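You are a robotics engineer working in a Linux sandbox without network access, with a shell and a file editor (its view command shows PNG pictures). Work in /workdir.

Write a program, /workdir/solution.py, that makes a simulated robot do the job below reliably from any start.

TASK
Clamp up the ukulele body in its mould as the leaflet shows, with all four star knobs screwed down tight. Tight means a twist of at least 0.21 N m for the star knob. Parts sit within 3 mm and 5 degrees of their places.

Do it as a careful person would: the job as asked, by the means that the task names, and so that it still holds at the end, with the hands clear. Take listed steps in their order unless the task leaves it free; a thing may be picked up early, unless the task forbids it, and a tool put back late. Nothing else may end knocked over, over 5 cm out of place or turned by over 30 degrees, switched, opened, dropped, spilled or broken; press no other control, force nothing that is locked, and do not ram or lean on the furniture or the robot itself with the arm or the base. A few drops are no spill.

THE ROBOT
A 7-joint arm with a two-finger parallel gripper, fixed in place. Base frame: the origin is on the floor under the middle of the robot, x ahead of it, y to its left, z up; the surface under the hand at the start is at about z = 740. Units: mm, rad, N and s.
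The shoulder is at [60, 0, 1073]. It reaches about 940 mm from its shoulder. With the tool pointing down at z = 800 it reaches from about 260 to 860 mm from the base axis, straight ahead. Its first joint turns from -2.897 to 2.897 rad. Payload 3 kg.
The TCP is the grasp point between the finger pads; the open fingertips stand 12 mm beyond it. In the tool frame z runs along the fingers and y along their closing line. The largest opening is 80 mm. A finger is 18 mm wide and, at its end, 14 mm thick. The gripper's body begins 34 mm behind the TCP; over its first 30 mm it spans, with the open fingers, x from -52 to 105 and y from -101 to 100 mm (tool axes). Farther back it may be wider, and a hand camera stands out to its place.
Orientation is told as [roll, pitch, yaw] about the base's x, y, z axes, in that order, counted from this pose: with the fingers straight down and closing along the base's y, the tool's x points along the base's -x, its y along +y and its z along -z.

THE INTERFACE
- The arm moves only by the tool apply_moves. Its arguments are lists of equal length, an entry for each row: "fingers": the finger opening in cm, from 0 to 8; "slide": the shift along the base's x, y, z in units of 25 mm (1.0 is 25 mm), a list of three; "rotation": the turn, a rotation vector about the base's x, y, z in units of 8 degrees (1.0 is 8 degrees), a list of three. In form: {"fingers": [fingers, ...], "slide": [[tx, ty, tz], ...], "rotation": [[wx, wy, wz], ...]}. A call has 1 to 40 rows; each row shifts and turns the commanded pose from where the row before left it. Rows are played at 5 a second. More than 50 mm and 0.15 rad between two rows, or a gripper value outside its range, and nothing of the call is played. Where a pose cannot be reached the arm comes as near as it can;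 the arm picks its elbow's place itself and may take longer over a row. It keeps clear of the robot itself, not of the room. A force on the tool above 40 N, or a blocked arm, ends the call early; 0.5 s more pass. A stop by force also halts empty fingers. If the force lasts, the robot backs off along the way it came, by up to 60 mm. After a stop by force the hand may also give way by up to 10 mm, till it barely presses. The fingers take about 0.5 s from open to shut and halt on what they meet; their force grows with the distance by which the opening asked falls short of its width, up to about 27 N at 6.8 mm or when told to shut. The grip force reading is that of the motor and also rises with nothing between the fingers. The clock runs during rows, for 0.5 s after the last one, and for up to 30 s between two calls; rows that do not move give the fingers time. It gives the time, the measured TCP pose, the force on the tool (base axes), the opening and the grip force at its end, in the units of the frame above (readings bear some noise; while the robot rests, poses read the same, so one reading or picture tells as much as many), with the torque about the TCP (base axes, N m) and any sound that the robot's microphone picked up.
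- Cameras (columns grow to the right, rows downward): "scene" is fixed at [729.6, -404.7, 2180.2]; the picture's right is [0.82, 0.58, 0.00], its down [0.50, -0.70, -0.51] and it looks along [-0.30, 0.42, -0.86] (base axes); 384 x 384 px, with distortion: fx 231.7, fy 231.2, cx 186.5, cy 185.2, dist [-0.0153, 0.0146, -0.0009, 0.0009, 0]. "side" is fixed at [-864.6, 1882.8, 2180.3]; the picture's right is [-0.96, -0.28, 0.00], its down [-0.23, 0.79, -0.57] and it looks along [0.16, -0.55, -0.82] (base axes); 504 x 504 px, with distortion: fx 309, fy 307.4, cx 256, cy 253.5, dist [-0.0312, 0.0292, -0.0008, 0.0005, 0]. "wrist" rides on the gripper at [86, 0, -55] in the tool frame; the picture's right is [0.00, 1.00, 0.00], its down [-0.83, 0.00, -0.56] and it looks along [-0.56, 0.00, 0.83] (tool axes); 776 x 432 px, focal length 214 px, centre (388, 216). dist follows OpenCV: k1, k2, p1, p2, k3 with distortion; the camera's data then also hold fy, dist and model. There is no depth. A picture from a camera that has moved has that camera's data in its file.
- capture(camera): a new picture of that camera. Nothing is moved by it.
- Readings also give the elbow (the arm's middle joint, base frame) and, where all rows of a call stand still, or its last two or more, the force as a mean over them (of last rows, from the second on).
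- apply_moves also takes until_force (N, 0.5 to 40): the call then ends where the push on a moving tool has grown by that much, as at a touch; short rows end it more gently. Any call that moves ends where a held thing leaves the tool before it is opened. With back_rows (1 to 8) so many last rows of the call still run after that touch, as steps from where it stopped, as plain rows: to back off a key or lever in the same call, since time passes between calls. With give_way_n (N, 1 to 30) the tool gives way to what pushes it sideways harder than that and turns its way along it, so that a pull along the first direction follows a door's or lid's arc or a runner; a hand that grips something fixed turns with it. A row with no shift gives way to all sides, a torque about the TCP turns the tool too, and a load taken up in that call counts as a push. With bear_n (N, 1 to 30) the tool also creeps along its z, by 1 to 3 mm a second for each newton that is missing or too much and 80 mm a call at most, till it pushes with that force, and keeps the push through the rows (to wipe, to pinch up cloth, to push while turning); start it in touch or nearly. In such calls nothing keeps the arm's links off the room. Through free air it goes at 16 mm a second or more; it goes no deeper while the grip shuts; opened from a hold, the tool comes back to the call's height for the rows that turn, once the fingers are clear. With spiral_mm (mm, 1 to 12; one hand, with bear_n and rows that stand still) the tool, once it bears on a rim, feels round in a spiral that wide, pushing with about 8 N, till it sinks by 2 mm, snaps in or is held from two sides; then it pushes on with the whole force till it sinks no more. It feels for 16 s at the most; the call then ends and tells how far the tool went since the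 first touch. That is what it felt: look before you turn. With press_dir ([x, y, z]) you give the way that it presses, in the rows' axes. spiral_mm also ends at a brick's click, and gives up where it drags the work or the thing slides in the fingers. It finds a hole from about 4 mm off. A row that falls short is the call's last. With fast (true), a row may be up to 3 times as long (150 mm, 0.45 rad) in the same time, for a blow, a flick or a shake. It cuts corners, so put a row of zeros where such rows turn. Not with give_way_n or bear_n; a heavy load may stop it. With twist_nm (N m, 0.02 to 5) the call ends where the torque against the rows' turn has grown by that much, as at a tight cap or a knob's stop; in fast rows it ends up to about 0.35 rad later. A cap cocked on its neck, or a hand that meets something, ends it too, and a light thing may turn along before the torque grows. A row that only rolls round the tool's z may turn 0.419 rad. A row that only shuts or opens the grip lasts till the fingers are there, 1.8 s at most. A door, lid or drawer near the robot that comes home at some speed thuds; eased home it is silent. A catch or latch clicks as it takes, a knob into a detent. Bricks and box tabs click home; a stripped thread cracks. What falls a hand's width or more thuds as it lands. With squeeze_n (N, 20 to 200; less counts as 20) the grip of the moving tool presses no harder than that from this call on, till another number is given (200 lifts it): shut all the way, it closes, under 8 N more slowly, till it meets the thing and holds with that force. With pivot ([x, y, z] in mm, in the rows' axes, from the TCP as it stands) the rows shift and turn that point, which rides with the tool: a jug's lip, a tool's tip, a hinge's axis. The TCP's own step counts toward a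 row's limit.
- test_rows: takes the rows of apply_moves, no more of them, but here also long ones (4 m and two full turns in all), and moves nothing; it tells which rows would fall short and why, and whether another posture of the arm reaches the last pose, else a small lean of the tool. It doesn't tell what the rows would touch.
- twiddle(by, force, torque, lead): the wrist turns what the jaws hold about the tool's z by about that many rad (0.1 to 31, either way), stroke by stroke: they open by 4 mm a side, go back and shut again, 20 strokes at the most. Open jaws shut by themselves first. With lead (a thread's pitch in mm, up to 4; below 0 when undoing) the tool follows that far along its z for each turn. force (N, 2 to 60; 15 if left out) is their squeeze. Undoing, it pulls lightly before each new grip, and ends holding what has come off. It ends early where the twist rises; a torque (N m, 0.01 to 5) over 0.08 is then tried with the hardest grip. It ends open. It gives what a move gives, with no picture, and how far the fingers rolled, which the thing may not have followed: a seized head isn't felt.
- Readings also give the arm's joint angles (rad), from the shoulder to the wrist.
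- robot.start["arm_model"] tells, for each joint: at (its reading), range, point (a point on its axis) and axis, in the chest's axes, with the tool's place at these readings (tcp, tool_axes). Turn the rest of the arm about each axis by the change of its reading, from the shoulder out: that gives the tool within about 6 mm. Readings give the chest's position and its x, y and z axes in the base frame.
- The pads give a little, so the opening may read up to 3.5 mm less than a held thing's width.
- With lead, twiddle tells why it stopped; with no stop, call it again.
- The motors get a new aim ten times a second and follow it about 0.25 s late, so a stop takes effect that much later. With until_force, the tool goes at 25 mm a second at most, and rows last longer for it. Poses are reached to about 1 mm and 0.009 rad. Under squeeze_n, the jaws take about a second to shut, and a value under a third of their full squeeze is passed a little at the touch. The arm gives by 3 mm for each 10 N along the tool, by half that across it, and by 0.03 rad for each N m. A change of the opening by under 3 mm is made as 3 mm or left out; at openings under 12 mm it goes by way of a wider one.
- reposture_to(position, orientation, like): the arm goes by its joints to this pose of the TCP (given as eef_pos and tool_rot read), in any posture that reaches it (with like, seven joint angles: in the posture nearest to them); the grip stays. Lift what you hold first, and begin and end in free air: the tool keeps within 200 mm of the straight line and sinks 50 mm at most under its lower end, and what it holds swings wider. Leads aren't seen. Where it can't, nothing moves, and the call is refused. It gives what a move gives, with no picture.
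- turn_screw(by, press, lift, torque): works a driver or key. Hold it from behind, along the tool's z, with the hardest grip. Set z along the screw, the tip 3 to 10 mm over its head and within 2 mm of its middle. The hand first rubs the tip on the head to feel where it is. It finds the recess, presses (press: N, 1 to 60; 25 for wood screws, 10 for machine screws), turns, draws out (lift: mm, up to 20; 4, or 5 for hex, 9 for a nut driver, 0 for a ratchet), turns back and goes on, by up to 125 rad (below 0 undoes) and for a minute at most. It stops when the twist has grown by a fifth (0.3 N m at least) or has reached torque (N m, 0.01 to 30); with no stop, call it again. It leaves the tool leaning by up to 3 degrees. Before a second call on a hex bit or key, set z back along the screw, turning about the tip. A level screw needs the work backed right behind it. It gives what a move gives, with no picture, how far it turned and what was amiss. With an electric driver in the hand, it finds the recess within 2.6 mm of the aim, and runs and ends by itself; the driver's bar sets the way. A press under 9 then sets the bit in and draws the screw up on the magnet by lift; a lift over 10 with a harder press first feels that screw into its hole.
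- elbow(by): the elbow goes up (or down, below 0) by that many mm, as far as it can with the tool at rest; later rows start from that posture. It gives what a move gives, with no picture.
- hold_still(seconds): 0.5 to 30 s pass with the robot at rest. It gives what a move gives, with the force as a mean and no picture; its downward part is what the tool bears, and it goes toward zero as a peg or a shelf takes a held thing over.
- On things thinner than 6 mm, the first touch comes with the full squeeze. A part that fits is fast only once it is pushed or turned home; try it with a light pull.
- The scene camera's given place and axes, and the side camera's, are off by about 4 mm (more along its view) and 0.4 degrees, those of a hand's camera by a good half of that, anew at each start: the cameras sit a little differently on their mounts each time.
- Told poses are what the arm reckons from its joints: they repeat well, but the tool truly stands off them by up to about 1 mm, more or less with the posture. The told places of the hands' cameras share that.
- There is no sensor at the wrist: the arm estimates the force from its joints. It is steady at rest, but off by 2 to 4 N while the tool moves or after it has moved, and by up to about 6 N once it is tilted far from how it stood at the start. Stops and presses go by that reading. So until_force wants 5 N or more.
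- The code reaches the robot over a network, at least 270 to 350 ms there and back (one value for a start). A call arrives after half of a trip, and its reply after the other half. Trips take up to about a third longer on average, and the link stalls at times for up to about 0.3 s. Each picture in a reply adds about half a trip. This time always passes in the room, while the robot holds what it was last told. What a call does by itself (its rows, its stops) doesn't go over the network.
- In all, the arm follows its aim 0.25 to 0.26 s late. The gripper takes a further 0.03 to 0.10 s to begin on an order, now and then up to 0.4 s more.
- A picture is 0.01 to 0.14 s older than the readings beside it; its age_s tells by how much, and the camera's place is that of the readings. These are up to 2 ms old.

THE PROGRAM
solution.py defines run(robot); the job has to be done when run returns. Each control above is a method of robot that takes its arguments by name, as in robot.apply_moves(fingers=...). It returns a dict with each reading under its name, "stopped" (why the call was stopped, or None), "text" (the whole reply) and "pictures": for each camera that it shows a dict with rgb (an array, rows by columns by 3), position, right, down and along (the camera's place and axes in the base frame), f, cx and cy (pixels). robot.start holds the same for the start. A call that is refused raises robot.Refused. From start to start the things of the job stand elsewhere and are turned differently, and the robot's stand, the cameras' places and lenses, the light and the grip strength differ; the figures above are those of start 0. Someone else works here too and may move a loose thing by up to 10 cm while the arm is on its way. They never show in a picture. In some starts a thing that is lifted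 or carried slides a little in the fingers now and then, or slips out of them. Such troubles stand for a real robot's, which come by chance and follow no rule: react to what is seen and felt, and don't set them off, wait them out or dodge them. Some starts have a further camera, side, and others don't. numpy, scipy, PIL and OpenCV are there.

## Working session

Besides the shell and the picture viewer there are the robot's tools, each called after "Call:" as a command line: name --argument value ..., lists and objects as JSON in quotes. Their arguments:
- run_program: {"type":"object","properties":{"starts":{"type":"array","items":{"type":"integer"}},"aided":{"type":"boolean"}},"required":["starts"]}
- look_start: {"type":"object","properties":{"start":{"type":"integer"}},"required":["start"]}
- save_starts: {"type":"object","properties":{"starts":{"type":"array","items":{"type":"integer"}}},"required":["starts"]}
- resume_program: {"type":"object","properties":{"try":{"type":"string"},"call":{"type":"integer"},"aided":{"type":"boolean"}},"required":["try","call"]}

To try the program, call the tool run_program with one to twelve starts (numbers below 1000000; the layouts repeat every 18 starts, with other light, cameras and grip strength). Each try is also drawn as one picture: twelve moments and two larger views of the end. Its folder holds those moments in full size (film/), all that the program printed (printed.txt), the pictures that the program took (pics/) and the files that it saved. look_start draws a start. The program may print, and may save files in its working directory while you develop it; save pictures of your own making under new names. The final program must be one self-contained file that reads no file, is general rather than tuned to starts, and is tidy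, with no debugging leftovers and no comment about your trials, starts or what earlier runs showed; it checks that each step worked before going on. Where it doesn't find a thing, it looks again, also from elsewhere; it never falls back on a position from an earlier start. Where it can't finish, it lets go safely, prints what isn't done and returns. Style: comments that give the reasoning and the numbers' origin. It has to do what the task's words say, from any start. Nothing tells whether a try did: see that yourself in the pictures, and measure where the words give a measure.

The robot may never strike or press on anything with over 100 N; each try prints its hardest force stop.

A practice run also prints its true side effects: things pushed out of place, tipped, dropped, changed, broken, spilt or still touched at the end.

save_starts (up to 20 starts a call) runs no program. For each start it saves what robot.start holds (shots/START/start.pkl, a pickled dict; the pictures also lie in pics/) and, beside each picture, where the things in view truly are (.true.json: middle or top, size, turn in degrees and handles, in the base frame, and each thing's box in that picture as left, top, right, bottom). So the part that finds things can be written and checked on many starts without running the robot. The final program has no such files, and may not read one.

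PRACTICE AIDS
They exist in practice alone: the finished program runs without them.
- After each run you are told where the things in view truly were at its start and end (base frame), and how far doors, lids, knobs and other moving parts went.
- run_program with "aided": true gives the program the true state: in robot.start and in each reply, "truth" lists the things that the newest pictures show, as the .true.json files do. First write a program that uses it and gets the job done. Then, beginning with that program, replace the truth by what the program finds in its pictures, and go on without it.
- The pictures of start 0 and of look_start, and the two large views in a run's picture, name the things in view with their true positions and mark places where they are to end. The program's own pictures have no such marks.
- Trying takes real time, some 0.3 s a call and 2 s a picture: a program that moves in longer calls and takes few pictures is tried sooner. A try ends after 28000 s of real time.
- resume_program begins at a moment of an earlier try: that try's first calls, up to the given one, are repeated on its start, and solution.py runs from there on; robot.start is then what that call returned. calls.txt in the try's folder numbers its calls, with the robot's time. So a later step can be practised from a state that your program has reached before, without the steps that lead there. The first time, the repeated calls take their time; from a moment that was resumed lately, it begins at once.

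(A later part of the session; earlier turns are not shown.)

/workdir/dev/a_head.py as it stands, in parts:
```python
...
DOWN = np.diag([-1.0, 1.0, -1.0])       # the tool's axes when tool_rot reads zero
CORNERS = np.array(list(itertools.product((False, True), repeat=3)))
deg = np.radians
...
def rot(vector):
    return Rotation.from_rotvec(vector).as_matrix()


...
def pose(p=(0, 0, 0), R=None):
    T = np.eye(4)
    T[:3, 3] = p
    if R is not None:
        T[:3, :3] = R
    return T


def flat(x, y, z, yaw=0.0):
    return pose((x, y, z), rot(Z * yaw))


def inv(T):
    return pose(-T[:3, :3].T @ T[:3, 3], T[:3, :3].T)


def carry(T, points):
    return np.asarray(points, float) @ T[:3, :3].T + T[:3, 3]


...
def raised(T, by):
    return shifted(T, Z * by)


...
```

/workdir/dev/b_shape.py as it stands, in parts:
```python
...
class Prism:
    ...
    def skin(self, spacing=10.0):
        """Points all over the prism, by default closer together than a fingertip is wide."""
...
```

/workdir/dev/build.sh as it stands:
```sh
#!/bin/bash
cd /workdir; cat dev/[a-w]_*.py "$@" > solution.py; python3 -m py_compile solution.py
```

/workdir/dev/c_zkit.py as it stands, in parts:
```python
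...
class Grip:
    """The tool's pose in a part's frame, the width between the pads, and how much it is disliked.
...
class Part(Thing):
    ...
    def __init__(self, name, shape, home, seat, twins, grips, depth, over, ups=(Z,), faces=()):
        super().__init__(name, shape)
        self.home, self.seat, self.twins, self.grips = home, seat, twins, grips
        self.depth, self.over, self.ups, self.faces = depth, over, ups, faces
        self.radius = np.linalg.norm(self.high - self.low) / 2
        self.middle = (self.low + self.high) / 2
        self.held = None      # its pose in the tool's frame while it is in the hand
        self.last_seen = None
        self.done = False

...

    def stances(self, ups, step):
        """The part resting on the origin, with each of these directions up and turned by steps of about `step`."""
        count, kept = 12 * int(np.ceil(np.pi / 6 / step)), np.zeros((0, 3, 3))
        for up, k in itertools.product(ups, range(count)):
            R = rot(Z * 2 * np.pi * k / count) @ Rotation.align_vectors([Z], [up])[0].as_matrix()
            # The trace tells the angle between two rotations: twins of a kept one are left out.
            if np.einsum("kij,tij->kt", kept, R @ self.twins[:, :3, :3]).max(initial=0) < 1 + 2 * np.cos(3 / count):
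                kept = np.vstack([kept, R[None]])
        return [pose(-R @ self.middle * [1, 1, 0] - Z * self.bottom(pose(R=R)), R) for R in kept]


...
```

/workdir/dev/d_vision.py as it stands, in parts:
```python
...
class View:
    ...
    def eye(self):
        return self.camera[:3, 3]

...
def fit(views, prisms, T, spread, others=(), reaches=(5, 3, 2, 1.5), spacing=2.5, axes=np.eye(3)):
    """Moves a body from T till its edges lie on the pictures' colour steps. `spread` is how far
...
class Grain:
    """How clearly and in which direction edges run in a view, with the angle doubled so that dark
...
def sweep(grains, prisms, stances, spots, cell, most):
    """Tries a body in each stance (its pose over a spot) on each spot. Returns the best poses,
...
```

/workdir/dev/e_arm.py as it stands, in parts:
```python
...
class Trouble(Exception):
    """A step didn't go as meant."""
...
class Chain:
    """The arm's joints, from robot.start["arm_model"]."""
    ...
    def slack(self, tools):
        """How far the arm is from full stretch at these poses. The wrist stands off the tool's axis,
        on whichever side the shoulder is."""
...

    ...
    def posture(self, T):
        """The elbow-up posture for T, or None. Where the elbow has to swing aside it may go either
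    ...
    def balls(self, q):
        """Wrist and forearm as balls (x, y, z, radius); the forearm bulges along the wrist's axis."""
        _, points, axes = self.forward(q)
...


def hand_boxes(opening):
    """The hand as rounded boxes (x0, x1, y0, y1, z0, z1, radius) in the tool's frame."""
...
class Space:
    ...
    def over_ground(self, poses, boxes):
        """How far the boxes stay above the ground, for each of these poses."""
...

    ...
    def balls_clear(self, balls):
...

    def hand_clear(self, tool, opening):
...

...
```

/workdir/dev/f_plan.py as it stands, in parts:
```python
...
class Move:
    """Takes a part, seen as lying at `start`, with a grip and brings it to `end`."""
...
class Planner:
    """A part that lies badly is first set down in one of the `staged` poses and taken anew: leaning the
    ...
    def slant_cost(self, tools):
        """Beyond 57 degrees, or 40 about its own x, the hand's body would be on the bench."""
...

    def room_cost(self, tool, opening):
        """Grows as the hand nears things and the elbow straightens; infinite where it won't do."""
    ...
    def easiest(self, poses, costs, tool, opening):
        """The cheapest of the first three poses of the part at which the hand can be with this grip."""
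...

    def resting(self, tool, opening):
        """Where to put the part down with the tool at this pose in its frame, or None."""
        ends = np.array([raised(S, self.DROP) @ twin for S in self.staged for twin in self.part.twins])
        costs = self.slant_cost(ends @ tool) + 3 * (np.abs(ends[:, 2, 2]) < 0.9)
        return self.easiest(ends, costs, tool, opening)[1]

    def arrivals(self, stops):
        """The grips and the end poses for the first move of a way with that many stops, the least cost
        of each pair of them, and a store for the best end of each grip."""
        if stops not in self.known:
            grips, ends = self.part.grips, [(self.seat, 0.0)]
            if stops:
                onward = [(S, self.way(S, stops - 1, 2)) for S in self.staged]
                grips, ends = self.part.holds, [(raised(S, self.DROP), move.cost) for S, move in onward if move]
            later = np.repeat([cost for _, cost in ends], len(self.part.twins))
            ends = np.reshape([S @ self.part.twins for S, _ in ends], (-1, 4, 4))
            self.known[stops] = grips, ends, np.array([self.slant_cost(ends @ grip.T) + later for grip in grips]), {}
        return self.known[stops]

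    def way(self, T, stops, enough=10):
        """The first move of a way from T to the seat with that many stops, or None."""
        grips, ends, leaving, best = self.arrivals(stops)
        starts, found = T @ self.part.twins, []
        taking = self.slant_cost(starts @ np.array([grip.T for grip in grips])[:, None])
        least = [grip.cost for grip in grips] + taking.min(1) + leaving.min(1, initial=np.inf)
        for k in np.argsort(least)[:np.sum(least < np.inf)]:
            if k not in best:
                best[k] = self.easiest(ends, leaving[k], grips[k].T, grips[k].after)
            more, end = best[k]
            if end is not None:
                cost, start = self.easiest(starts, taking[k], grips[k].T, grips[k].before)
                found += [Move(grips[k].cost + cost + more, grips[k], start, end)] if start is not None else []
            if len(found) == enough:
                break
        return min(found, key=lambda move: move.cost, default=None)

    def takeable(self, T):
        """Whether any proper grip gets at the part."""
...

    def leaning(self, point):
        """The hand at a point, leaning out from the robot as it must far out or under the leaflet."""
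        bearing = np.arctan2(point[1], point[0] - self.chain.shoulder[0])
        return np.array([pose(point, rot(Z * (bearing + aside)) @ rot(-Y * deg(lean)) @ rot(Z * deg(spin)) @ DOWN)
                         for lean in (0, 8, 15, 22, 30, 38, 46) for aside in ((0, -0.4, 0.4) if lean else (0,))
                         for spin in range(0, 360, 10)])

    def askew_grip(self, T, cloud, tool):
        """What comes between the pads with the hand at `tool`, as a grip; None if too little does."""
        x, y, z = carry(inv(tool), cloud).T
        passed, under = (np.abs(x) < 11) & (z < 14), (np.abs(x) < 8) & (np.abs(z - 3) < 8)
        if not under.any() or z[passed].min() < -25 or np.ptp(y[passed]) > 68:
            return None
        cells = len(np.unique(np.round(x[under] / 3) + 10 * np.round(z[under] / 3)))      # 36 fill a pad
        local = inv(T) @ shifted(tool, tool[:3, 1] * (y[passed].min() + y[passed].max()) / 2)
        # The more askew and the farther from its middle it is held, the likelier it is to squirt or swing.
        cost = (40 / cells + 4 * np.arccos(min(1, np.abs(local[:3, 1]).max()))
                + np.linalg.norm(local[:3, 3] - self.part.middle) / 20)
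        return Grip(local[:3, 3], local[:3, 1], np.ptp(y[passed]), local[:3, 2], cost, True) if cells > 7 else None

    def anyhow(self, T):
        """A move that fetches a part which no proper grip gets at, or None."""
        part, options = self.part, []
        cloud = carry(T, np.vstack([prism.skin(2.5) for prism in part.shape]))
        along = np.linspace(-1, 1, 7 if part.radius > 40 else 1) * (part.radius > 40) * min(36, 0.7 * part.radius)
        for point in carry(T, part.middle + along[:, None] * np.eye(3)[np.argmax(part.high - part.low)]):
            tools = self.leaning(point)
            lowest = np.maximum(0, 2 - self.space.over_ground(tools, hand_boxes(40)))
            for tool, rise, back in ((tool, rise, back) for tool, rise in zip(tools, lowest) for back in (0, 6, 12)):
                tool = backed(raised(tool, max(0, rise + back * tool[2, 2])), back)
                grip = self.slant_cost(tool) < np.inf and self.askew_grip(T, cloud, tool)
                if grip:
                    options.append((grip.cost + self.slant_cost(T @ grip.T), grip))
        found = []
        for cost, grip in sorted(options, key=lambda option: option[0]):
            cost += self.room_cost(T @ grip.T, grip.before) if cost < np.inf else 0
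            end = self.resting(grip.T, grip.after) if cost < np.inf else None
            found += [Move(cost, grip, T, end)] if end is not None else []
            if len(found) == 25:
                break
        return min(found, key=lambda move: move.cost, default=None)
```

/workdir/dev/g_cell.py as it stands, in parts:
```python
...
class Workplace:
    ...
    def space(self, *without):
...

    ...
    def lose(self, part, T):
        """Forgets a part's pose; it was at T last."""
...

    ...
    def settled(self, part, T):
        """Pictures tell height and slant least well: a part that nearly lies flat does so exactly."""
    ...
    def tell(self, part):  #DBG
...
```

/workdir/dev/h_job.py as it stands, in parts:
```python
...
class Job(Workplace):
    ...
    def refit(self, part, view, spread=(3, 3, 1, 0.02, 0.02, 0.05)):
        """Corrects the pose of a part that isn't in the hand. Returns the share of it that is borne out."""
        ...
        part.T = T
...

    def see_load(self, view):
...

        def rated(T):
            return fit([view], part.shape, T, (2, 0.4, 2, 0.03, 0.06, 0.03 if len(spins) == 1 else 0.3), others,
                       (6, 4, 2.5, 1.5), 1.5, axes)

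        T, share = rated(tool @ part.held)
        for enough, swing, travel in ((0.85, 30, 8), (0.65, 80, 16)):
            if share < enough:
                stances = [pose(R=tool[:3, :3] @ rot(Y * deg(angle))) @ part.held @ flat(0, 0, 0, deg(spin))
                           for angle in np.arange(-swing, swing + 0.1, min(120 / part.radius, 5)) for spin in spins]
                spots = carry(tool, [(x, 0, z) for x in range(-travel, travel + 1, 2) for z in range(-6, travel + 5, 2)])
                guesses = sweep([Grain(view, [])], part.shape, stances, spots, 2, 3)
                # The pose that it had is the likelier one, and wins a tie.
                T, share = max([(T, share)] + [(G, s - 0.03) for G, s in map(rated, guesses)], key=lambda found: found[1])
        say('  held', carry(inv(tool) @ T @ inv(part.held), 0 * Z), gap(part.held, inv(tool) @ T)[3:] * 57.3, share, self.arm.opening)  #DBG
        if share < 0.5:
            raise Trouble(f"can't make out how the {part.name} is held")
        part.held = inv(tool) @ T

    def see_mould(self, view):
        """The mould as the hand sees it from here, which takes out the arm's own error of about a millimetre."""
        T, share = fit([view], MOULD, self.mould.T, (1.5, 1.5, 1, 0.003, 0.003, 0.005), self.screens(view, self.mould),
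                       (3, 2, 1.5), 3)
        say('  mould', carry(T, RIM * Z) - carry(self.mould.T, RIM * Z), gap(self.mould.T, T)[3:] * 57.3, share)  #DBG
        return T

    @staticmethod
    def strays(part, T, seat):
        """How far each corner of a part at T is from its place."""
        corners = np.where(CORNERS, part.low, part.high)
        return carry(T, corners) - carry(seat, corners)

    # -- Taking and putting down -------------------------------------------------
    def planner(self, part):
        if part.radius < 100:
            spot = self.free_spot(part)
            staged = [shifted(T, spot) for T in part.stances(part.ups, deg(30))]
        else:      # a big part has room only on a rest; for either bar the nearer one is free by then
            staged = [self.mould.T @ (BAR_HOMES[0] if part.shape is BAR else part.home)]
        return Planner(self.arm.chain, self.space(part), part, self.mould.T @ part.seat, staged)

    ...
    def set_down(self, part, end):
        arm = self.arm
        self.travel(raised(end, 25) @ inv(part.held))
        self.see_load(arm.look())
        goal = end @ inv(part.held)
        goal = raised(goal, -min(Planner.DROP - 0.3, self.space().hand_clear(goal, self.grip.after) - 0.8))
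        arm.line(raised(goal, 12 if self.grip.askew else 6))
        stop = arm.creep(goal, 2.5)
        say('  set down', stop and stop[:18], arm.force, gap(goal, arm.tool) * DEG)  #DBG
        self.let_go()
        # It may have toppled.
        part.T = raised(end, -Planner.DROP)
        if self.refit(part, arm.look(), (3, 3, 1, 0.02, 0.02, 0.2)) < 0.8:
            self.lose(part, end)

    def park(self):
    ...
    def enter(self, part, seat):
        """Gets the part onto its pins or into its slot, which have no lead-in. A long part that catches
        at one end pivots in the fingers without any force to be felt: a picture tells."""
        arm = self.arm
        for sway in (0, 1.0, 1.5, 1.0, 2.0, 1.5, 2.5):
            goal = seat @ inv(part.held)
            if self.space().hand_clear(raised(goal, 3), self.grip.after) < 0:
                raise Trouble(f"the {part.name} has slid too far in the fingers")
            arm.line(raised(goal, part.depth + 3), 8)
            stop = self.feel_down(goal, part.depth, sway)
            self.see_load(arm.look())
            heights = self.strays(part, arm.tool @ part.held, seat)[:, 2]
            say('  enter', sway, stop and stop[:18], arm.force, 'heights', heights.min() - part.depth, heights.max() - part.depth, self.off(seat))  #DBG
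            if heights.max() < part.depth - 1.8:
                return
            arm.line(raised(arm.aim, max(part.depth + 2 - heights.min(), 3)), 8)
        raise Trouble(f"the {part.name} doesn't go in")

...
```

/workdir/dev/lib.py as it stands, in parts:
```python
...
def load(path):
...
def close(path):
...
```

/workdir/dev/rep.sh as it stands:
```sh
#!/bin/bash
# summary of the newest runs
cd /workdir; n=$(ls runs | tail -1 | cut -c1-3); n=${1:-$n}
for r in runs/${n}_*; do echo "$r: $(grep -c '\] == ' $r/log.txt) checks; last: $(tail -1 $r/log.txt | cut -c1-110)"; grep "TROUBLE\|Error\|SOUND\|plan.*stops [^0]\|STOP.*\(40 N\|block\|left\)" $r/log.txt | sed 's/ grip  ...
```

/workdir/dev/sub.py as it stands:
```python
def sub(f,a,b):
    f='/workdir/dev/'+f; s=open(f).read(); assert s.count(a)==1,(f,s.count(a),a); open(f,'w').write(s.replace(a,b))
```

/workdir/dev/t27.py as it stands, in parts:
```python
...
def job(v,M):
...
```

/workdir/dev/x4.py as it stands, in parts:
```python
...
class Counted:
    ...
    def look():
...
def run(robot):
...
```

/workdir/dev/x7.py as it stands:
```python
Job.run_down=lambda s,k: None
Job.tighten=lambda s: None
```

View /workdir/v/a.png

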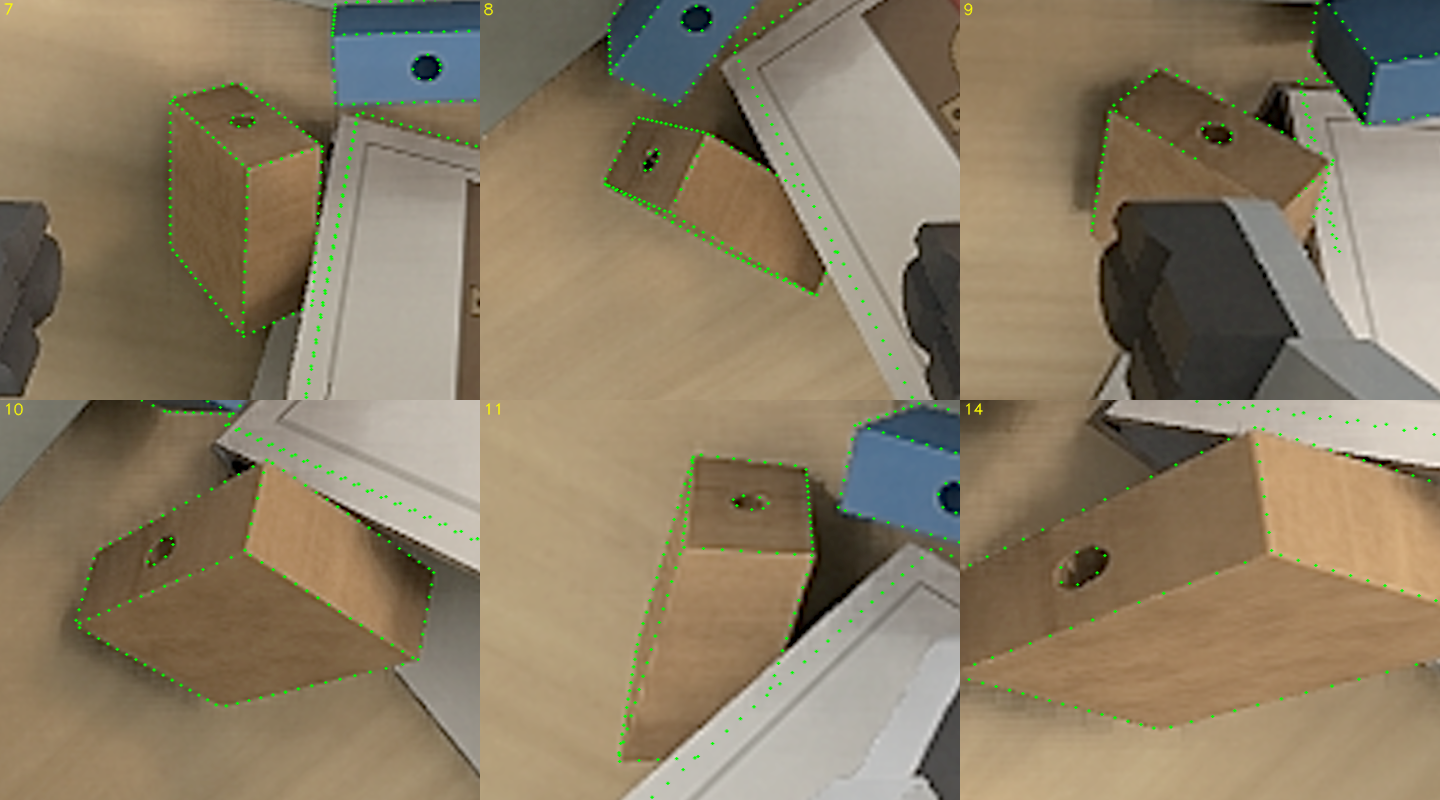

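```bash
cd /workdir; cat > dev/t28.py <<'EOF'
# world of a run at a picture
exec(open('/workdir/dev/t27.py').read().split("if __name__")[0])
def world(run,i=-1):
    V,M=close(f'/workdir/runs/{run}/close.pkl'); w=job(V[i],M); w.arm=type('A',(),{})(); w.V=V
    w.arm.chain=Chain(pickle.load(open(f'/workdir/shots/{int(run.split("start")[1])%18}/start.pkl','rb'))); return w
EOF
cat > dev/t29.py <<'EOF'
exec(open('/workdir/dev/t28.py').read())
w=world('024_start11'); p=w.parts[2]; P=w.planner(p); M=w.mould.T
print(P.takeable(p.T))
rows=[]
for g in p.holds:
    for S in p.T@p.twins:
        t=S@g.T
        if P.slant_cost(t)<np.inf: rows.append((P.space.hand_clear(t,g.before),t,g))
rows.sort(key=lambda r:-r[0])
for c,t,g in rows[:12]:
    L=inv(M)@t; q=P.chain.posture(t); print(round(c,1),L[:3,3],L[:3,1],L[:3,2],g.width,None if q is None else P.space.balls_clear(P.chain.balls(q)).round(),P.room_cost(t,g.before))
import time; t=time.time(); m=P.anyhow(p.T); print(m,time.time()-t)
EOF
python3 dev/t29.py
```

```text
False
-1.0 [ 286.41 -219.18  760.51] [0.99 0.16 0.  ] [ 0.1  -0.6  -0.79] 49.0 20.0 inf
-1.0 [ 286.41 -219.18  760.51] [0.99 0.16 0.  ] [ 0.1  -0.6  -0.79] 49.0 20.0 inf
-1.0 [ 286.41 -219.18  760.51] [0.99 0.16 0.  ] [ 0.1  -0.6  -0.79] 49.0 20.0 inf
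-1.0 [ 286.41 -219.18  760.51] [0.99 0.16 0.  ] [ 0.1  -0.6  -0.79] 49.0 20.0 inf
-1.1 [ 261.45 -218.37  784.37] [ 0.12 -0.78  0.61] [ 0.1  -0.6  -0.79] 21.7 20.0 inf
-1.1 [ 261.45 -218.37  784.37] [-0.12  0.78 -0.61] [ 0.1  -0.6  -0.79] 21.7 20.0 inf
-1.1 [ 261.45 -218.37  784.37] [ 0.12 -0.78  0.61] [ 0.1  -0.6  -0.79] 21.7 20.0 inf
-1.1 [ 261.45 -218.37  784.37] [-0.12  0.78 -0.61] [ 0.1  -0.6  -0.79] 21.7 20.0 inf
-1.1 [ 261.45 -218.37  784.37] [-0.12  0.78 -0.61] [ 0.1  -0.6  -0.79] 21.7 20.0 inf
-1.1 [ 261.45 -218.37  784.37] [ 0.12 -0.78  0.61] [ 0.1  -0.6  -0.79] 21.7 20.0 inf
-1.1 [ 261.45 -218.37  784.37] [-0.12  0.78 -0.61] [ 0.1  -0.6  -0.79] 21.7 20.0 inf
-1.1 [ 261.45 -218.37  784.37] [ 0.12 -0.78  0.61] [ 0.1  -0.6  -0.79] 21.7 20.0 inf
None 3.4315152168273926
```

```bash
cd /workdir; python3 - <<'EOF'
exec(open('/workdir/dev/sub.py').read())
s=open('/workdir/dev/f_plan.py').read()
a=s.index('    def leaning(self')
s=s[:a]+'''    def leaning(self, point):
        """The hand at a point, leaning out from the robot as it must far out or next to the leaflet."""
        bearing = np.arctan2(point[1], point[0] - self.chain.shoulder[0])
        leans = [rot(Z * bearing) @ rot(deg([aside, -out, 0])) for out in (0, 8, 15, 22, 30, 38, 46)
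                 for aside in (0, -12, 12, -24, 24, -36, 36)]
        return np.array([pose(point, lean @ rot(Z * deg(spin)) @ DOWN) for lean in leans for spin in range(0, 360, 10)])

    def askew_grip(self, T, cloud, tool):
        """What comes between the pads with the hand at `tool`, as a grip; None if too little does."""
        part, local = self.part, inv(T) @ tool
        # The pads have to meet two faces that the jaws can span, within the angle at which they hold by friction.
        skew = np.arccos(min(1, np.max(np.abs(local[:3, 1]) * (part.high - part.low < 60))))
        if skew > deg(40):
            return None
        x, y, z = carry(inv(tool), cloud).T
        passed, under = (np.abs(x) < 11) & (z < 14), (np.abs(x) < 8) & (np.abs(z - 3) < 8)
        if not under.any() or z[passed].min() < -25 or np.ptp(y[passed]) > 68:
            return None
        cells = len(np.unique(np.round(x[under] / 3) + 10 * np.round(z[under] / 3)))      # 36 fill a pad
        at = local[:3, 3] + local[:3, 1] * (y[passed].min() + y[passed].max()) / 2
        cost = 40 / cells + 4 * skew + np.linalg.norm(at - part.middle) / 20
        return Grip(at, local[:3, 1], np.ptp(y[passed]), local[:3, 2], cost, True) if cells > 7 else None

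    def anyhow(self, T):
        """A move that fetches a part which no proper grip gets at, or None."""
        part, options = self.part, []
        cloud = carry(T, np.vstack([prism.skin(2.5) for prism in part.shape]))
        along = np.arange(-36, 37, 12)
        along = along[np.abs(along) < part.radius - 12, None] * np.eye(3)[np.argmax(part.high - part.low)]
        for point, back in itertools.product(carry(T, part.middle + along), (0, 6, 12, 20)):
            tools = self.leaning(point)
            tools[:, :3, 3] -= back * tools[:, :3, 2]
            tools[:, 2, 3] += np.maximum(0, 2 - self.space.over_ground(tools, hand_boxes(40)))
            grips = [self.askew_grip(T, cloud, tool) for tool in tools[self.slant_cost(tools) < np.inf]]
            options += [(grip.cost + self.slant_cost(T @ grip.T), grip) for grip in grips if grip]
        found = []
        for cost, grip in sorted(options, key=lambda option: option[0]):
            cost += self.room_cost(T @ grip.T, grip.before) if cost < np.inf else 0
            end = self.resting(grip.T, grip.after) if cost < np.inf else None
            found += [Move(cost, grip, T, end)] if end is not None else []
            if len(found) == 25:
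                break
        return min(found, key=lambda move: move.cost, default=None)


'''
a=s.index('    def resting(self'); b=s.index('    def arrivals')
s=s[:a]+'''    def resting(self, tool, opening):
        """Where to put the part down with the tool at this pose in its frame, or None."""
        ends = np.vstack([S @ self.part.twins for S in self.staged])
        for drop in (self.DROP, 3 * self.DROP, 8 * self.DROP):
            poses = pose(drop * Z) @ ends
            end = self.easiest(poses, self.slant_cost(poses @ tool) + 3 * (np.abs(ends[:, 2, 2]) < 0.9), tool, opening)[1]
            if end is not None:
                return raised(end, -drop)

'''+s[b:]
s=s.replace('''                found += [Move(grips[k].cost + cost + more, grips[k], start, end)] if start is not None else []
''','''                if start is not None:
                    found.append(Move(grips[k].cost + cost + more, grips[k], start, raised(end, -self.DROP * (stops > 0))))
''')
open('/workdir/dev/f_plan.py','w').write(s)
sub('h_job.py','''        goal = end @ inv(part.held)
        goal = raised(goal, -min(Planner.DROP - 0.3, self.space().hand_clear(goal, self.grip.after) - 0.8))
''','''        goal = end @ inv(part.held)
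        goal = raised(goal, max(0.3, 0.8 - self.space().over_ground(goal[None], hand_boxes(self.grip.after))[0]))
''')
sub('h_job.py','''        part.T = raised(end, -Planner.DROP)
        if self.refit(part, arm.look(), (3, 3, 1, 0.02, 0.02, 0.2)) < 0.8:
            self.lose(part, end)
''','''        part.T = end
        if self.refit(part, arm.look(), (3, 3, 1, 0.02, 0.02, 0.2)) < 0.75:
            self.lose(part, end)
        else:
            part.T = self.settled(part, part.T)
''')
sub('h_job.py','''        self.travel(raised(end, 25) @ inv(part.held))''','''        self.travel(raised(end, 30) @ inv(part.held))''')
sub('h_job.py','''        def rated(T):
            return fit([view], part.shape, T, (2, 0.4, 2, 0.03, 0.06, 0.03 if len(spins) == 1 else 0.3), others,
                       (6, 4, 2.5, 1.5), 1.5, axes)

        T, share = rated(tool @ part.held)
        for enough, swing, travel in ((0.85, 30, 8), (0.65, 80, 16)):
            if share < enough:
''','''        def rated(T, reaches=(6, 4, 2.5, 1.5)):
            T, share = fit([view], part.shape, T, (2, 0.4, 2, 0.03, 0.06, 0.03 if len(spins) == 1 else 0.3), others,
                           reaches, 1.5, axes)
            # Lines in the background may suit a wrong pose, so the less it has moved the likelier it is.
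            moved = np.linalg.norm(carry(T, part.core) - carry(tool @ part.held, part.core), axis=1).max()
            return share - min(0.007 * moved, 0.12), T

        found = [rated(tool @ part.held), rated(tool @ part.held, (2.5, 1.5))]
        for enough, swing, travel in ((0.82, 30, 8), (0.6, 80, 16)):
            if max(rating for rating, _ in found) < enough:
''')
sub('h_job.py','''                guesses = sweep([Grain(view, [])], part.shape, stances, spots, 2, 3)
                # The pose that it had is the likelier one, and wins a tie.
                T, share = max([(T, share)] + [(G, s - 0.03) for G, s in map(rated, guesses)], key=lambda found: found[1])
''','''                found += map(rated, sweep([Grain(view, [])], part.shape, stances, spots, 2, 3))
        share, T = max(found, key=lambda fitted: fitted[0])
''')
sub('h_job.py','''        if share < 0.5:
            raise Trouble(f"can't make out how''','''        if share < 0.45:
            raise Trouble(f"can't make out how''')
sub('c_zkit.py','''        self.middle = (self.low + self.high) / 2
        self.held''','''        self.middle = (self.low + self.high) / 2
        self.corners = np.where(CORNERS, self.low, self.high)
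        self.held''')
s=open('/workdir/dev/h_job.py').read().replace('np.linalg.norm(carry(T, part.core) - carry(tool @ part.held, part.core), axis=1).max()','np.linalg.norm(part.strays(T, tool @ part.held), axis=1).max()')
a=s.index('    @staticmethod\n    def strays'); b=s.index('    # -- Taking and')
s=(s[:a]+s[b:]).replace('self.strays(part, ','part.strays(')
open('/workdir/dev/h_job.py','w').write(s)
sub('c_zkit.py','''        self.corners = np.where(CORNERS, self.low, self.high)
''','')
sub('c_zkit.py','''    def stances(self''','''    def strays(self, T, other):
        """How far each corner of the part at T is from its place at another pose."""
        corners = np.where(CORNERS, self.low, self.high)
        return carry(T, corners) - carry(other, corners)

    def stances(self''')
EOF
cat > dev/t29.py <<'EOF'
exec(open('/workdir/dev/t28.py').read())
import time
for run,i,k in eval(sys.argv[1]):
    w=world(run,i); p=w.parts[k]; P=w.planner(p); M=w.mould.T
    t=time.time(); m=P.anyhow(p.T); print(run,p.name,w.tell(p),round(time.time()-t))
    if m: L=inv(M)@m.start@m.grip.T; print('  ',round(m.cost,1),round(m.grip.cost,1),'at',L[:3,3],'closing',L[:3,1],'approach',L[:3,2],'local',m.grip.T[:3,3],m.grip.T[:3,1],round(m.grip.width),'clear',P.space.hand_clear(M@L,m.grip.before),'slack',P.chain.slack(M@L))
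EOF
python3 dev/t29.py "[('024_start11',-1,2),('024_start13',37,4),('024_start2',32,4),('024_start4',103,18)]"
```

```text
024_start11 neck block at [ 288.  -229.5  764.8] up [0.79 0.61 0.  ] x [-0.1   0.6   0.79] 8
   4.4 2.8 at [ 286.2  -233.67  772.52] closing [-0.98  0.12 -0.17] approach [ 0.19  0.16 -0.97] local [ 3.79  7.8  -2.48] [ 0.03 -0.32 -0.95] 54 clear 4.465761225481359 slack 22.244850645922043
024_start13 waist spreader at [ 266.2 -320.2  749.3] up [ 0.  1. -0.] x [0.27 0.96 0.  ] 1
024_start2 waist spreader at [ 261.  -378.   749.3] up [-0.  1. -0.] x [-0.22  0.98 -0.  ] 4
   6.8 4.1 at [ 264.67 -399.63  763.69] closing [-0.93 -0.36 -0.09] approach [ 0.32 -0.63 -0.71] local [-21.94  14.39  -1.08] [-0.15 -0.09 -0.98] 28 clear 2.4111210618522643 slack 13.446965965920072
024_start4 star knob at [-123.7  402.9  762.2] up [ 0. -0.  1.] x [0.88 0.47 0.  ] 3
   2.7 1.6 at [-123.62  402.78  768.2 ] closing [-0.45  0.89 -0.  ] approach [ 0. -0. -1.] local [-0.29 -0.01  6.  ] [0.02 1.   0.  ] 27 clear 3.499755859375 slack 220.35909800149108
```

```bash
cd /workdir; cat > dev/t30.py <<'EOF'
exec(open('/workdir/dev/t28.py').read())
w=world('024_start13',37); p=w.parts[4]; M=w.mould.T; P=w.planner(p)
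for y in eval(sys.argv[1]):
  for x in (246,256,266,276):
    s=''
    for yaw in (45,60,75,90,105,120,135):
        T=M@flat(x,y,749.3,deg(yaw))@pose(R=rot(X*np.pi/2))
        if carry(inv(M)@T,p.skin)[:,0].min()<232: s+='   -  '; continue
        m=P.anyhow(T); s+=' %5.1f'%(m.cost if m else 0)
    print(y,x,s,flush=True)
EOF
python3 dev/t30.py "(-320,-290)" > v/p1.txt & python3 dev/t30.py "(-260,-220)" > v/p2.txt; wait; cat v/p1.txt v/p2.txt
```

```text
-320 246    -     -     -     9.9   -     -     -  
-320 256    -     -     0.0  10.6   8.2   -     -  
-320 266    -     -    10.8   0.0   8.6   -     -  
-320 276   10.4   0.0   0.0   0.0   9.0   7.0   6.1
-290 246    -     -     -     9.4   -     -     -  
-290 256    -     -    10.4   9.3   8.8   -     -  
-290 266    -     -    10.0  11.1   7.6   -     -  
-290 276    7.4   9.2   0.0   9.1   7.6   6.3   5.0
-260 246    -     -     -    10.0   -     -     -  
-260 256    -     -     9.2  10.1   8.5   -     -  
-260 266    -     -     8.5  11.1   6.8   -     -  
-260 276    7.0   7.9   9.8   8.3   7.1   6.0   4.9
-220 246    -     -     -     8.6   -     -     -  
-220 256    -     -     8.5   0.0   7.7   -     -  
-220 266    -     -     7.4   8.8   7.1   -     -  
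-220 276    6.3   7.1   7.3   7.3   7.1   6.8   5.8
```

```bash
cd /workdir; dev/build.sh dev/x4.py dev/x7.py
```

```text
(no output)
```

Call:
run_program --starts '[11,0,8,10]'

```text
start 11: the program ran to its end; ended at 2228 s after 889 calls; force stops 0; side effects: none; picture: runs/025_start11/film.png
truly, at the start (base frame, mm): bent side middle [636.0, 109.0, 778.0], turned -135.0 degrees; bent side middle [555.0, 190.0, 778.0], turned -135.0 degrees; neck block middle [760.0, 394.0, 764.0], turned 144.0 degrees; tail block middle [810.0, 242.0, 778.0], turned -8.0 degrees; waist spreader middle [672.0, 394.0, 765.0], turned -120.0 degrees; medium brace middle [801.0, 153.0, 766.0], turned -45.0 degrees; short brace middle [742.0, 212.0, 766.0], turned 45.0 degrees; long brace middle [674.0, 26.0, 766.0], turned -45.0 degrees; soundboard middle [228.0, 564.0, 768.0], turned 45.0 degrees; clamp bar middle [506.0, 463.0, 787.0], turned 45.0 degrees; clamp bar middle [542.0, 500.0, 787.0], turned 45.0 degrees; star knob middle [6.0, 550.0, 762.0], turned 48.0 degrees; star knob middle [32.0, 590.0, 762.0], turned 31.0 degrees; star knob middle [71.0, 719.0, 753.0], turned 43.0 degrees; star knob middle [74.0, 773.0, 749.0], turned -143.0 degrees; body mould middle [395.0, 352.0, 800.0], turned -45.0 degrees
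truly, at the end (base frame, mm): bent side middle [425.0, 382.0, 787.0], turned -45.0 degrees; bent side middle [365.0, 322.0, 787.0], turned -45.0 degrees; neck block middle [466.0, 282.0, 787.0], turned -45.0 degrees; tail block middle [321.0, 427.0, 787.0], turned 135.0 degrees; waist spreader middle [414.0, 334.0, 774.0], turned 135.0 degrees; medium brace middle [451.0, 295.0, 806.0], turned -45.0 degrees; short brace middle [400.0, 347.0, 806.0], turned -45.0 degrees; long brace middle [357.0, 391.0, 806.0], turned -45.0 degrees; soundboard middle [395.0, 353.0, 813.0], turned -45.0 degrees; clamp bar middle [356.0, 392.0, 822.0], turned -45.0 degrees; clamp bar middle [447.0, 301.0, 822.0], turned -45.0 degrees; thick washer middle [283.0, 319.0, 832.0], turned -70.0 degrees; thick washer middle [520.0, 373.0, 832.0], turned -56.0 degrees; thick washer middle [374.0, 227.0, 832.0], turned -75.0 degrees; star knob middle [520.0, 373.0, 849.0], turned -75.0 degrees; star knob middle [374.0, 228.0, 849.0], turned -14.0 degrees
done

start 0: the program ran to its end; ended at 1467 s after 713 calls; force stops 0; side effects: mould washer is still touched; picture: runs/025_start0/film.png
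truly, at the start (base frame, mm): bent side middle [427.0, -322.0, 778.0], turned 180.0 degrees; bent side middle [427.0, -208.0, 778.0], turned 180.0 degrees; neck block middle [712.0, -249.0, 751.0], turned -167.0 degrees; tail block middle [705.0, -140.0, 747.0], turned -85.0 degrees; waist spreader middle [692.0, -382.0, 749.0], turned -101.0 degrees; medium brace middle [575.0, -408.0, 766.0], turned -90.0 degrees; short brace middle [575.0, -325.0, 766.0], turned 0.0 degrees; long brace middle [395.0, -408.0, 766.0], turned -90.0 degrees; soundboard middle [460.0, 288.0, 768.0], turned 0.0 degrees; clamp bar middle [585.0, 20.0, 787.0], turned 0.0 degrees; clamp bar middle [637.0, 20.0, 787.0], turned 0.0 degrees; thick washer middle [510.0, 402.0, 764.0], turned -90.0 degrees; thick washer middle [580.0, 402.0, 764.0], turned -90.0 degrees; body mould middle [428.0, 20.0, 800.0], turned -90.0 degrees; mould workboard middle [475.0, 20.0, 759.0], turned -90.0 degrees
truly, at the end (base frame, mm): bent side middle [469.0, 19.0, 787.0], turned -90.0 degrees; bent side middle [384.0, 20.0, 787.0], turned -90.0 degrees; neck block middle [427.0, -81.0, 787.0], turned -89.0 degrees; waist spreader middle [427.0, -7.0, 774.0], turned -90.0 degrees; soundboard middle [427.0, 19.0, 813.0], turned -91.0 degrees; clamp bar middle [426.0, 75.0, 822.0], turned -90.0 degrees; clamp bar middle [426.0, -53.0, 822.0], turned -90.0 degrees; thick washer middle [325.0, 76.0, 876.0], turned 54.0 degrees; thick washer middle [510.0, 402.0, 764.0], turned -90.0 degrees; star knob middle [292.0, 440.0, 762.0], turned 130.0 degrees; star knob middle [357.0, 494.0, 752.0], turned -86.0 degrees; star knob middle [459.0, 501.0, 753.0], turned 167.0 degrees; star knob middle [505.0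, 508.0, 749.0], turned 105.0 degrees; body mould middle [427.0, 20.0, 800.0], turned -90.0 degrees; mould workboard middle [475.0, 20.0, 759.0], turned -90.0 degrees
olution.py", line 1802, in work
    self.assemble()
    ~~~~~~~~~~~~~^^
  File "solution.py", line 1807, in assemble
    self.install(part)
    ~~~~~~~~~~~~^^^^^^
  File "solution.py", line 1695, in install
    raise Missing(f"the {part.name} won't go in")
<run_path>.Missing: the washer won't go in

start 8: the program ran to its end; ended at 1409 s after 621 calls; force stops 0; side effects: none; picture: runs/025_start8/film.png
truly, at the start (base frame, mm): bent side middle [427.0, -272.0, 778.0], turned -180.0 degrees; bent side middle [427.0, -157.0, 778.0], turned -180.0 degrees; neck block middle [620.0, -155.0, 778.0], turned -72.0 degrees; tail block middle [655.0, -90.0, 778.0], turned -61.0 degrees; waist spreader middle [693.0, -350.0, 760.0], turned 120.0 degrees; medium brace middle [575.0, -358.0, 766.0], turned -90.0 degrees; short brace middle [575.0, -275.0, 766.0], turned 0.0 degrees; long brace middle [395.0, -358.0, 766.0], turned -90.0 degrees; soundboard middle [460.0, 338.0, 768.0], turned 0.0 degrees; clamp bar middle [585.0, 70.0, 787.0], turned 0.0 degrees; clamp bar middle [637.0, 70.0, 787.0], turned 0.0 degrees; thick washer middle [440.0, 452.0, 764.0], turned -90.0 degrees; thick washer middle [510.0, 452.0, 764.0], turned -90.0 degrees; thick washer middle [580.0, 452.0, 764.0], turned -90.0 degrees; star knob middle [376.0, 578.0, 749.0], turned -120.0 degrees; star knob middle [651.0, 471.0, 762.0], turned 105.0 degrees
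truly, at the end (base frame, mm): bent side middle [470.0, 70.0, 787.0], turned -90.0 degrees; bent side middle [385.0, 70.0, 787.0], turned -90.0 degrees; neck block middle [428.0, -30.0, 787.0], turned -90.0 degrees; tail block middle [427.0, 174.0, 787.0], turned -90.0 degrees; waist spreader middle [428.0, 43.0, 774.0], turned 90.0 degrees; medium brace middle [427.0, -10.0, 806.0], turned -90.0 degrees; short brace middle [429.0, 62.0, 806.0], turned -90.0 degrees; long brace middle [427.0, 125.0, 806.0], turned -90.0 degrees; soundboard middle [427.0, 70.0, 813.0], turned -90.0 degrees; clamp bar middle [428.0, 126.0, 822.0], turned -90.0 degrees; clamp bar middle [427.0, -4.0, 822.0], turned 90.0 degrees; thick washer middle [530.0, 125.0, 832.0], turned 151.0 degrees; thick washer middle [324.0, 125.0, 832.0], turned -30.0 degrees; thick washer middle [530.0, -4.0, 832.0], turned 124.0 degrees; thick washer middle [324.0, -4.0, 832.0], turned 151.0 degrees; star knob middle [530.0, 126.0, 849.0], turned 0.0 degrees
done

start 10: the program ran to its end; ended at 1731 s after 582 calls; force stops 0; side effects: none; picture: runs/025_start10/film.png
truly, at the start (base frame, mm): bent side middle [565.0, 109.0, 778.0], turned -135.0 degrees; bent side middle [484.0, 190.0, 778.0], turned -135.0 degrees; neck block middle [737.0, 229.0, 778.0], turned 94.0 degrees; tail block middle [664.0, 398.0, 759.0], turned 110.0 degrees; waist spreader middle [694.0, 352.0, 749.0], turned -173.0 degrees; medium brace middle [730.0, 153.0, 766.0], turned -45.0 degrees; short brace middle [672.0, 212.0, 766.0], turned 45.0 degrees; long brace middle [603.0, 26.0, 766.0], turned -45.0 degrees; soundboard middle [157.0, 564.0, 768.0], turned 45.0 degrees; clamp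 bar middle [435.0, 463.0, 787.0], turned 45.0 degrees; clamp bar middle [472.0, 500.0, 787.0], turned 45.0 degrees; star knob middle [-30.0, 567.0, 762.0], turned 145.0 degrees; star knob middle [18.0, 652.0, 762.0], turned -151.0 degrees; star knob middle [30.0, 726.0, 752.0], turned 43.0 degrees; star knob middle [106.0, 772.0, 762.0], turned -151.0 degrees; body mould middle [324.0, 352.0, 800.0], turned -45.0 degrees
truly, at the end (base frame, mm): bent side middle [354.0, 382.0, 787.0], turned -45.0 degrees; bent side middle [294.0, 323.0, 787.0], turned -45.0 degrees; neck block middle [395.0, 282.0, 787.0], turned 135.0 degrees; tail block middle [250.0, 426.0, 787.0], turned 135.0 degrees; waist spreader middle [529.0, 146.0, 765.0], turned 150.0 degrees; medium brace middle [730.0, 153.0, 766.0], turned -45.0 degrees; short brace middle [672.0, 212.0, 766.0], turned 45.0 degrees; long brace middle [603.0, 26.0, 766.0], turned -45.0 degrees; soundboard middle [157.0, 564.0, 768.0], turned 45.0 degrees; clamp bar middle [435.0, 463.0, 787.0], turned 45.0 degrees; clamp bar middle [472.0, 500.0, 787.0], turned 45.0 degrees; star knob middle [-30.0, 567.0, 762.0], turned 145.0 degrees; star knob middle [18.0, 652.0, 762.0], turned -151.0 degrees; star knob middle [30.0, 726.0, 752.0], turned 43.0 degrees; star knob middle [106.0, 772.0, 762.0], turned -151.0 degrees; body mould middle [324.0, 352.0, 800.0], turned -45.0 degrees
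py", line 1802, in work
    self.assemble()
    ~~~~~~~~~~~~~^^
  File "solution.py", line 1807, in assemble
    self.install(part)
    ~~~~~~~~~~~~^^^^^^
  File "solution.py", line 1695, in install
    raise Missing(f"the {part.name} won't go in")
<run_path>.Missing: the waist spreader won't go in
```

```bash
cd /workdir; dev/rep.sh
```

```text
runs/025_start0: 12 checks; last: 
[15 c46 136s] TROUBLE the bent side isn't where it was 13.3 [  20.8  -371.49  853.4 ] 2.314, -0.047, 0.531, -0.169] | elbow: [181.0, -122.0,
[26 c96 267s] plan neck block stops 2 cost 7.23 tilt [0. 0.]
[29 c112 299s] plan neck block stops 1 cost 4.63 tilt [54. 36.]
[36 c150 395s] plan tail block stops 2 cost 7.85 tilt [0. 0.]
[39 c166 430s] plan tail block stops 1 cost 5.16 tilt [54. 36.]
[47 c209 490s] plan waist spreader stops 2 cost 8.01 tilt [45. 45.]
[50 c226 514s] plan waist spreader stops 1 cost 4.17 tilt [54. 36.]
[94 c457 830s] TROUBLE the arm didn't get where it was sent 19.9 [-99.63  66.45 891.2 ]
[94 c459 832s] TROUBLE the arm didn't get where it was sent 19.6 [  21.16 -289.39  774.3 ] ]
[97 c477 850s] TROUBLE the arm didn't get where it was sent 20.6 [-97.88  39.45 892.1 ] s allow a turn about the tool's z of: [1.222, -2.618
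[97 c479 853s] TROUBLE the arm didn't get where it was sent 20.6 [  20.76 -289.29  776.4 ] ]
[100 c498 870s] TROUBLE the arm didn't get where it was sent 19.6 [-103.45   56.26  890.1 ] oints allow a turn about the tool's z of: [1.571
[103 c517 890s] TROUBLE the arm didn't get where it was sent 19.6 [-103.05   55.46  892.  ] ints allow a turn about the tool's z of: [1.571,
[106 c536 912s] TROUBLE the arm didn't get where it was sent 19.6 [-102.65   56.46  886.9 ] ints allow a turn about the tool's z of: [1.571,
[109 c555 934s] TROUBLE the arm didn't get where it was sent 20.6 [-103.35   56.06  889.5 ] ints allow a turn about the tool's z of: [1.571,
[112 c574 953s] TROUBLE the arm didn't get where it was sent 20.3 [-102.65   55.86  887.7 ] ints allow a turn about the tool's z of: [1.571,
[115 c593 972s] TROUBLE the arm didn't get where it was sent 20.6 [-102.95   55.96  888.  ] ints allow a turn about the tool's z of: [1.571,
[118 c612 991s] TROUBLE the arm didn't get where it was sent 19.6 [-103.15   56.26  885.7 ] ints allow a turn about the tool's z of: [1.571,
[123 c632 1018s] plan washer stops None cost 6.14 tilt [0.   5.55]
[127 c656 1041s] TROUBLE the arm didn't get where it was sent 20.6 [-102.35   55.66  889.4 ] ints allow a turn about the tool's z of: [1.571
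[130 c675 1061s] TROUBLE the arm didn't get where it was sent 20.3 [-103.05   55.46  889.  ] ow a turn about the tool's z of: [1.571, 0.0]
[133 c694 1079s] TROUBLE the arm didn't get where it was sent 20.6 [-103.35   56.36  890.9 ] ints allow a turn about the tool's z of: [1.571
[136 c713 1100s] TROUBLE the arm didn't get where it was sent 19.6 [-101.95   56.46  886.1 ] ints allow a turn about the tool's z of: [1.571
runs/025_start10: 4 checks; last: 
[144 c459 1204s] plan tail block stops 2 cost 7.1 tilt [13.38 18.  ]
[147 c476 1222s] plan tail block stops 1 cost 4.46 tilt [54. 36.]
[154 c515 1291s] plan waist spreader stops 3 cost 11.1 tilt [0. 0.]
[157 c531 1315s] plan waist spreader stops 2 cost 7.95 tilt [45. 45.]
[158 c539 1327s]    STOP apply_moves stopped in row 28: the held thing left the tool; the commanded pose is now the measured one [528.7, 134
[158 c539 1327s] TROUBLE a part slipped from the fingers 0.0 [  -9.59 -299.27  856.9 ] 3.0]
[161 c548 1344s] plan waist spreader stops 2 cost 8.04 tilt [45. 45.]
[164 c564 1364s] plan waist spreader stops 1 cost 4.21 tilt [54. 36.]
[167 c582 1384s] TROUBLE no clear way for the arm 23.4 [ -25.   -296.85  815.  ] 2.412, -1.522, -0.347, 0.258] | elbow: [281.2, -107.1, 1288
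[167 c582 1387s] TROUBLE no clear way for the arm 23.4 [ -25.   -296.85  815.  ] 2.412, -1.522, -0.347, 0.258] | elbow: [281.2, -107.1, 1288
[167 c582 1391s] TROUBLE no clear way for the arm 23.4 [ -25.   -296.85  815.  ] 2.412, -1.522, -0.347, 0.258] | elbow: [281.2, -107.1, 1288
[167 c582 1394s] TROUBLE no clear way for the arm 23.4 [ -25.   -296.85  815.  ] 2.412, -1.522, -0.347, 0.258] | elbow: [281.2, -107.1, 1288
[167 c582 1397s] TROUBLE no clear way for the arm 23.4 [ -25.   -296.85  815.  ] 2.412, -1.522, -0.347, 0.258] | elbow: [281.2, -107.1, 1288
[167 c582 1401s] TROUBLE no clear way for the arm 23.4 [ -25.   -296.85  815.  ] 2.412, -1.522, -0.347, 0.258] | elbow: [281.2, -107.1, 1288
[167 c582 1404s] TROUBLE no clear way for the arm 23.4 [ -25.   -296.85  815.  ] 2.412, -1.522, -0.347, 0.258] | elbow: [281.2, -107.1, 1288
[167 c582 1408s] TROUBLE no clear way for the arm 23.4 [ -25.   -296.85  815.  ] 2.412, -1.522, -0.347, 0.258] | elbow: [281.2, -107.1, 1288
[167 c582 1411s] TROUBLE no clear way for the arm 23.4 [ -25.   -296.85  815.  ] 2.412, -1.522, -0.347, 0.258] | elbow: [281.2, -107.1, 1288
[167 c582 1415s] TROUBLE no clear way for the arm 23.4 [ -25.   -296.85  815.  ] 2.412, -1.522, -0.347, 0.258] | elbow: [281.2, -107.1, 1288
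[167 c582 1418s] TROUBLE no clear way for the arm 23.4 [ -25.   -296.85  815.  ] 2.412, -1.522, -0.347, 0.258] | elbow: [281.2, -107.1, 1288
[167 c582 1421s] TROUBLE no clear way for the arm 23.4 [ -25.   -296.85  815.  ] 2.412, -1.522, -0.347, 0.258] | elbow: [281.2, -107.1, 1288
runs/025_start11: 20 checks; last: [229 c887 1593s] == star knob 0.91 0.92 [-0.18 -0.21  0.17  0.01 -0.01  0.18] [-0.57 -0.54  0.87  0.64 -0.2   
[140 c443 1158s] plan neck block stops None cost 4.37 tilt [14.42 46.56]
[143 c459 1172s] plan neck block stops 1 cost 4.5 tilt [54. 36.]
[154 c514 1239s] plan waist spreader stops None cost 4.3 tilt [15. 15.]
[189 c689 1397s] TROUBLE the clamp bar isn't in its seat 29.4 [  0.07 -74.39 876.  ]  2.438, -0.021, 0.532, -0.113] | elbow: [170.0, 76.9, 1
[214 c812 1518s] plan star knob stops 1 cost 6.47 tilt [18.   18.87]
runs/025_start8: 19 checks; last: [135 c619 1221s] == star knob 0.93 0.94 [-0.41 -0.19  0.08  0.02  0.01  1.52] [-0.45 -0.16  0.34  1.15  0.67  
[67 c290 598s] plan clamp bar stops None cost 3.71 tilt [14.42 14.42]
[75 c321 660s] plan clamp bar stops 1 cost 5.08 tilt [2.05 0.  ]
[99 c440 873s] plan star knob stops 3 cost 19.37 tilt [36. 36.]
[99 c441 880s] TROUBLE the arm didn't get where it was sent 38.8 [-96.65  80.64 888.  ]
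[99 c441 960s] plan star knob stops 3 cost 19.37 tilt [36. 36.]
[107 c473 1061s] plan star knob stops 2 cost 14.61 tilt [54. 36.]
[110 c490 1089s] plan star knob stops 1 cost 6.38 tilt [36.    0.87]
[121 c544 1146s] plan star knob stops 1 cost 6.5 tilt [8.13 8.13]
[129 c589 1190s] TROUBLE the arm didn't get where it was sent 29.4 [-114.09    7.22  902.5 ]
```

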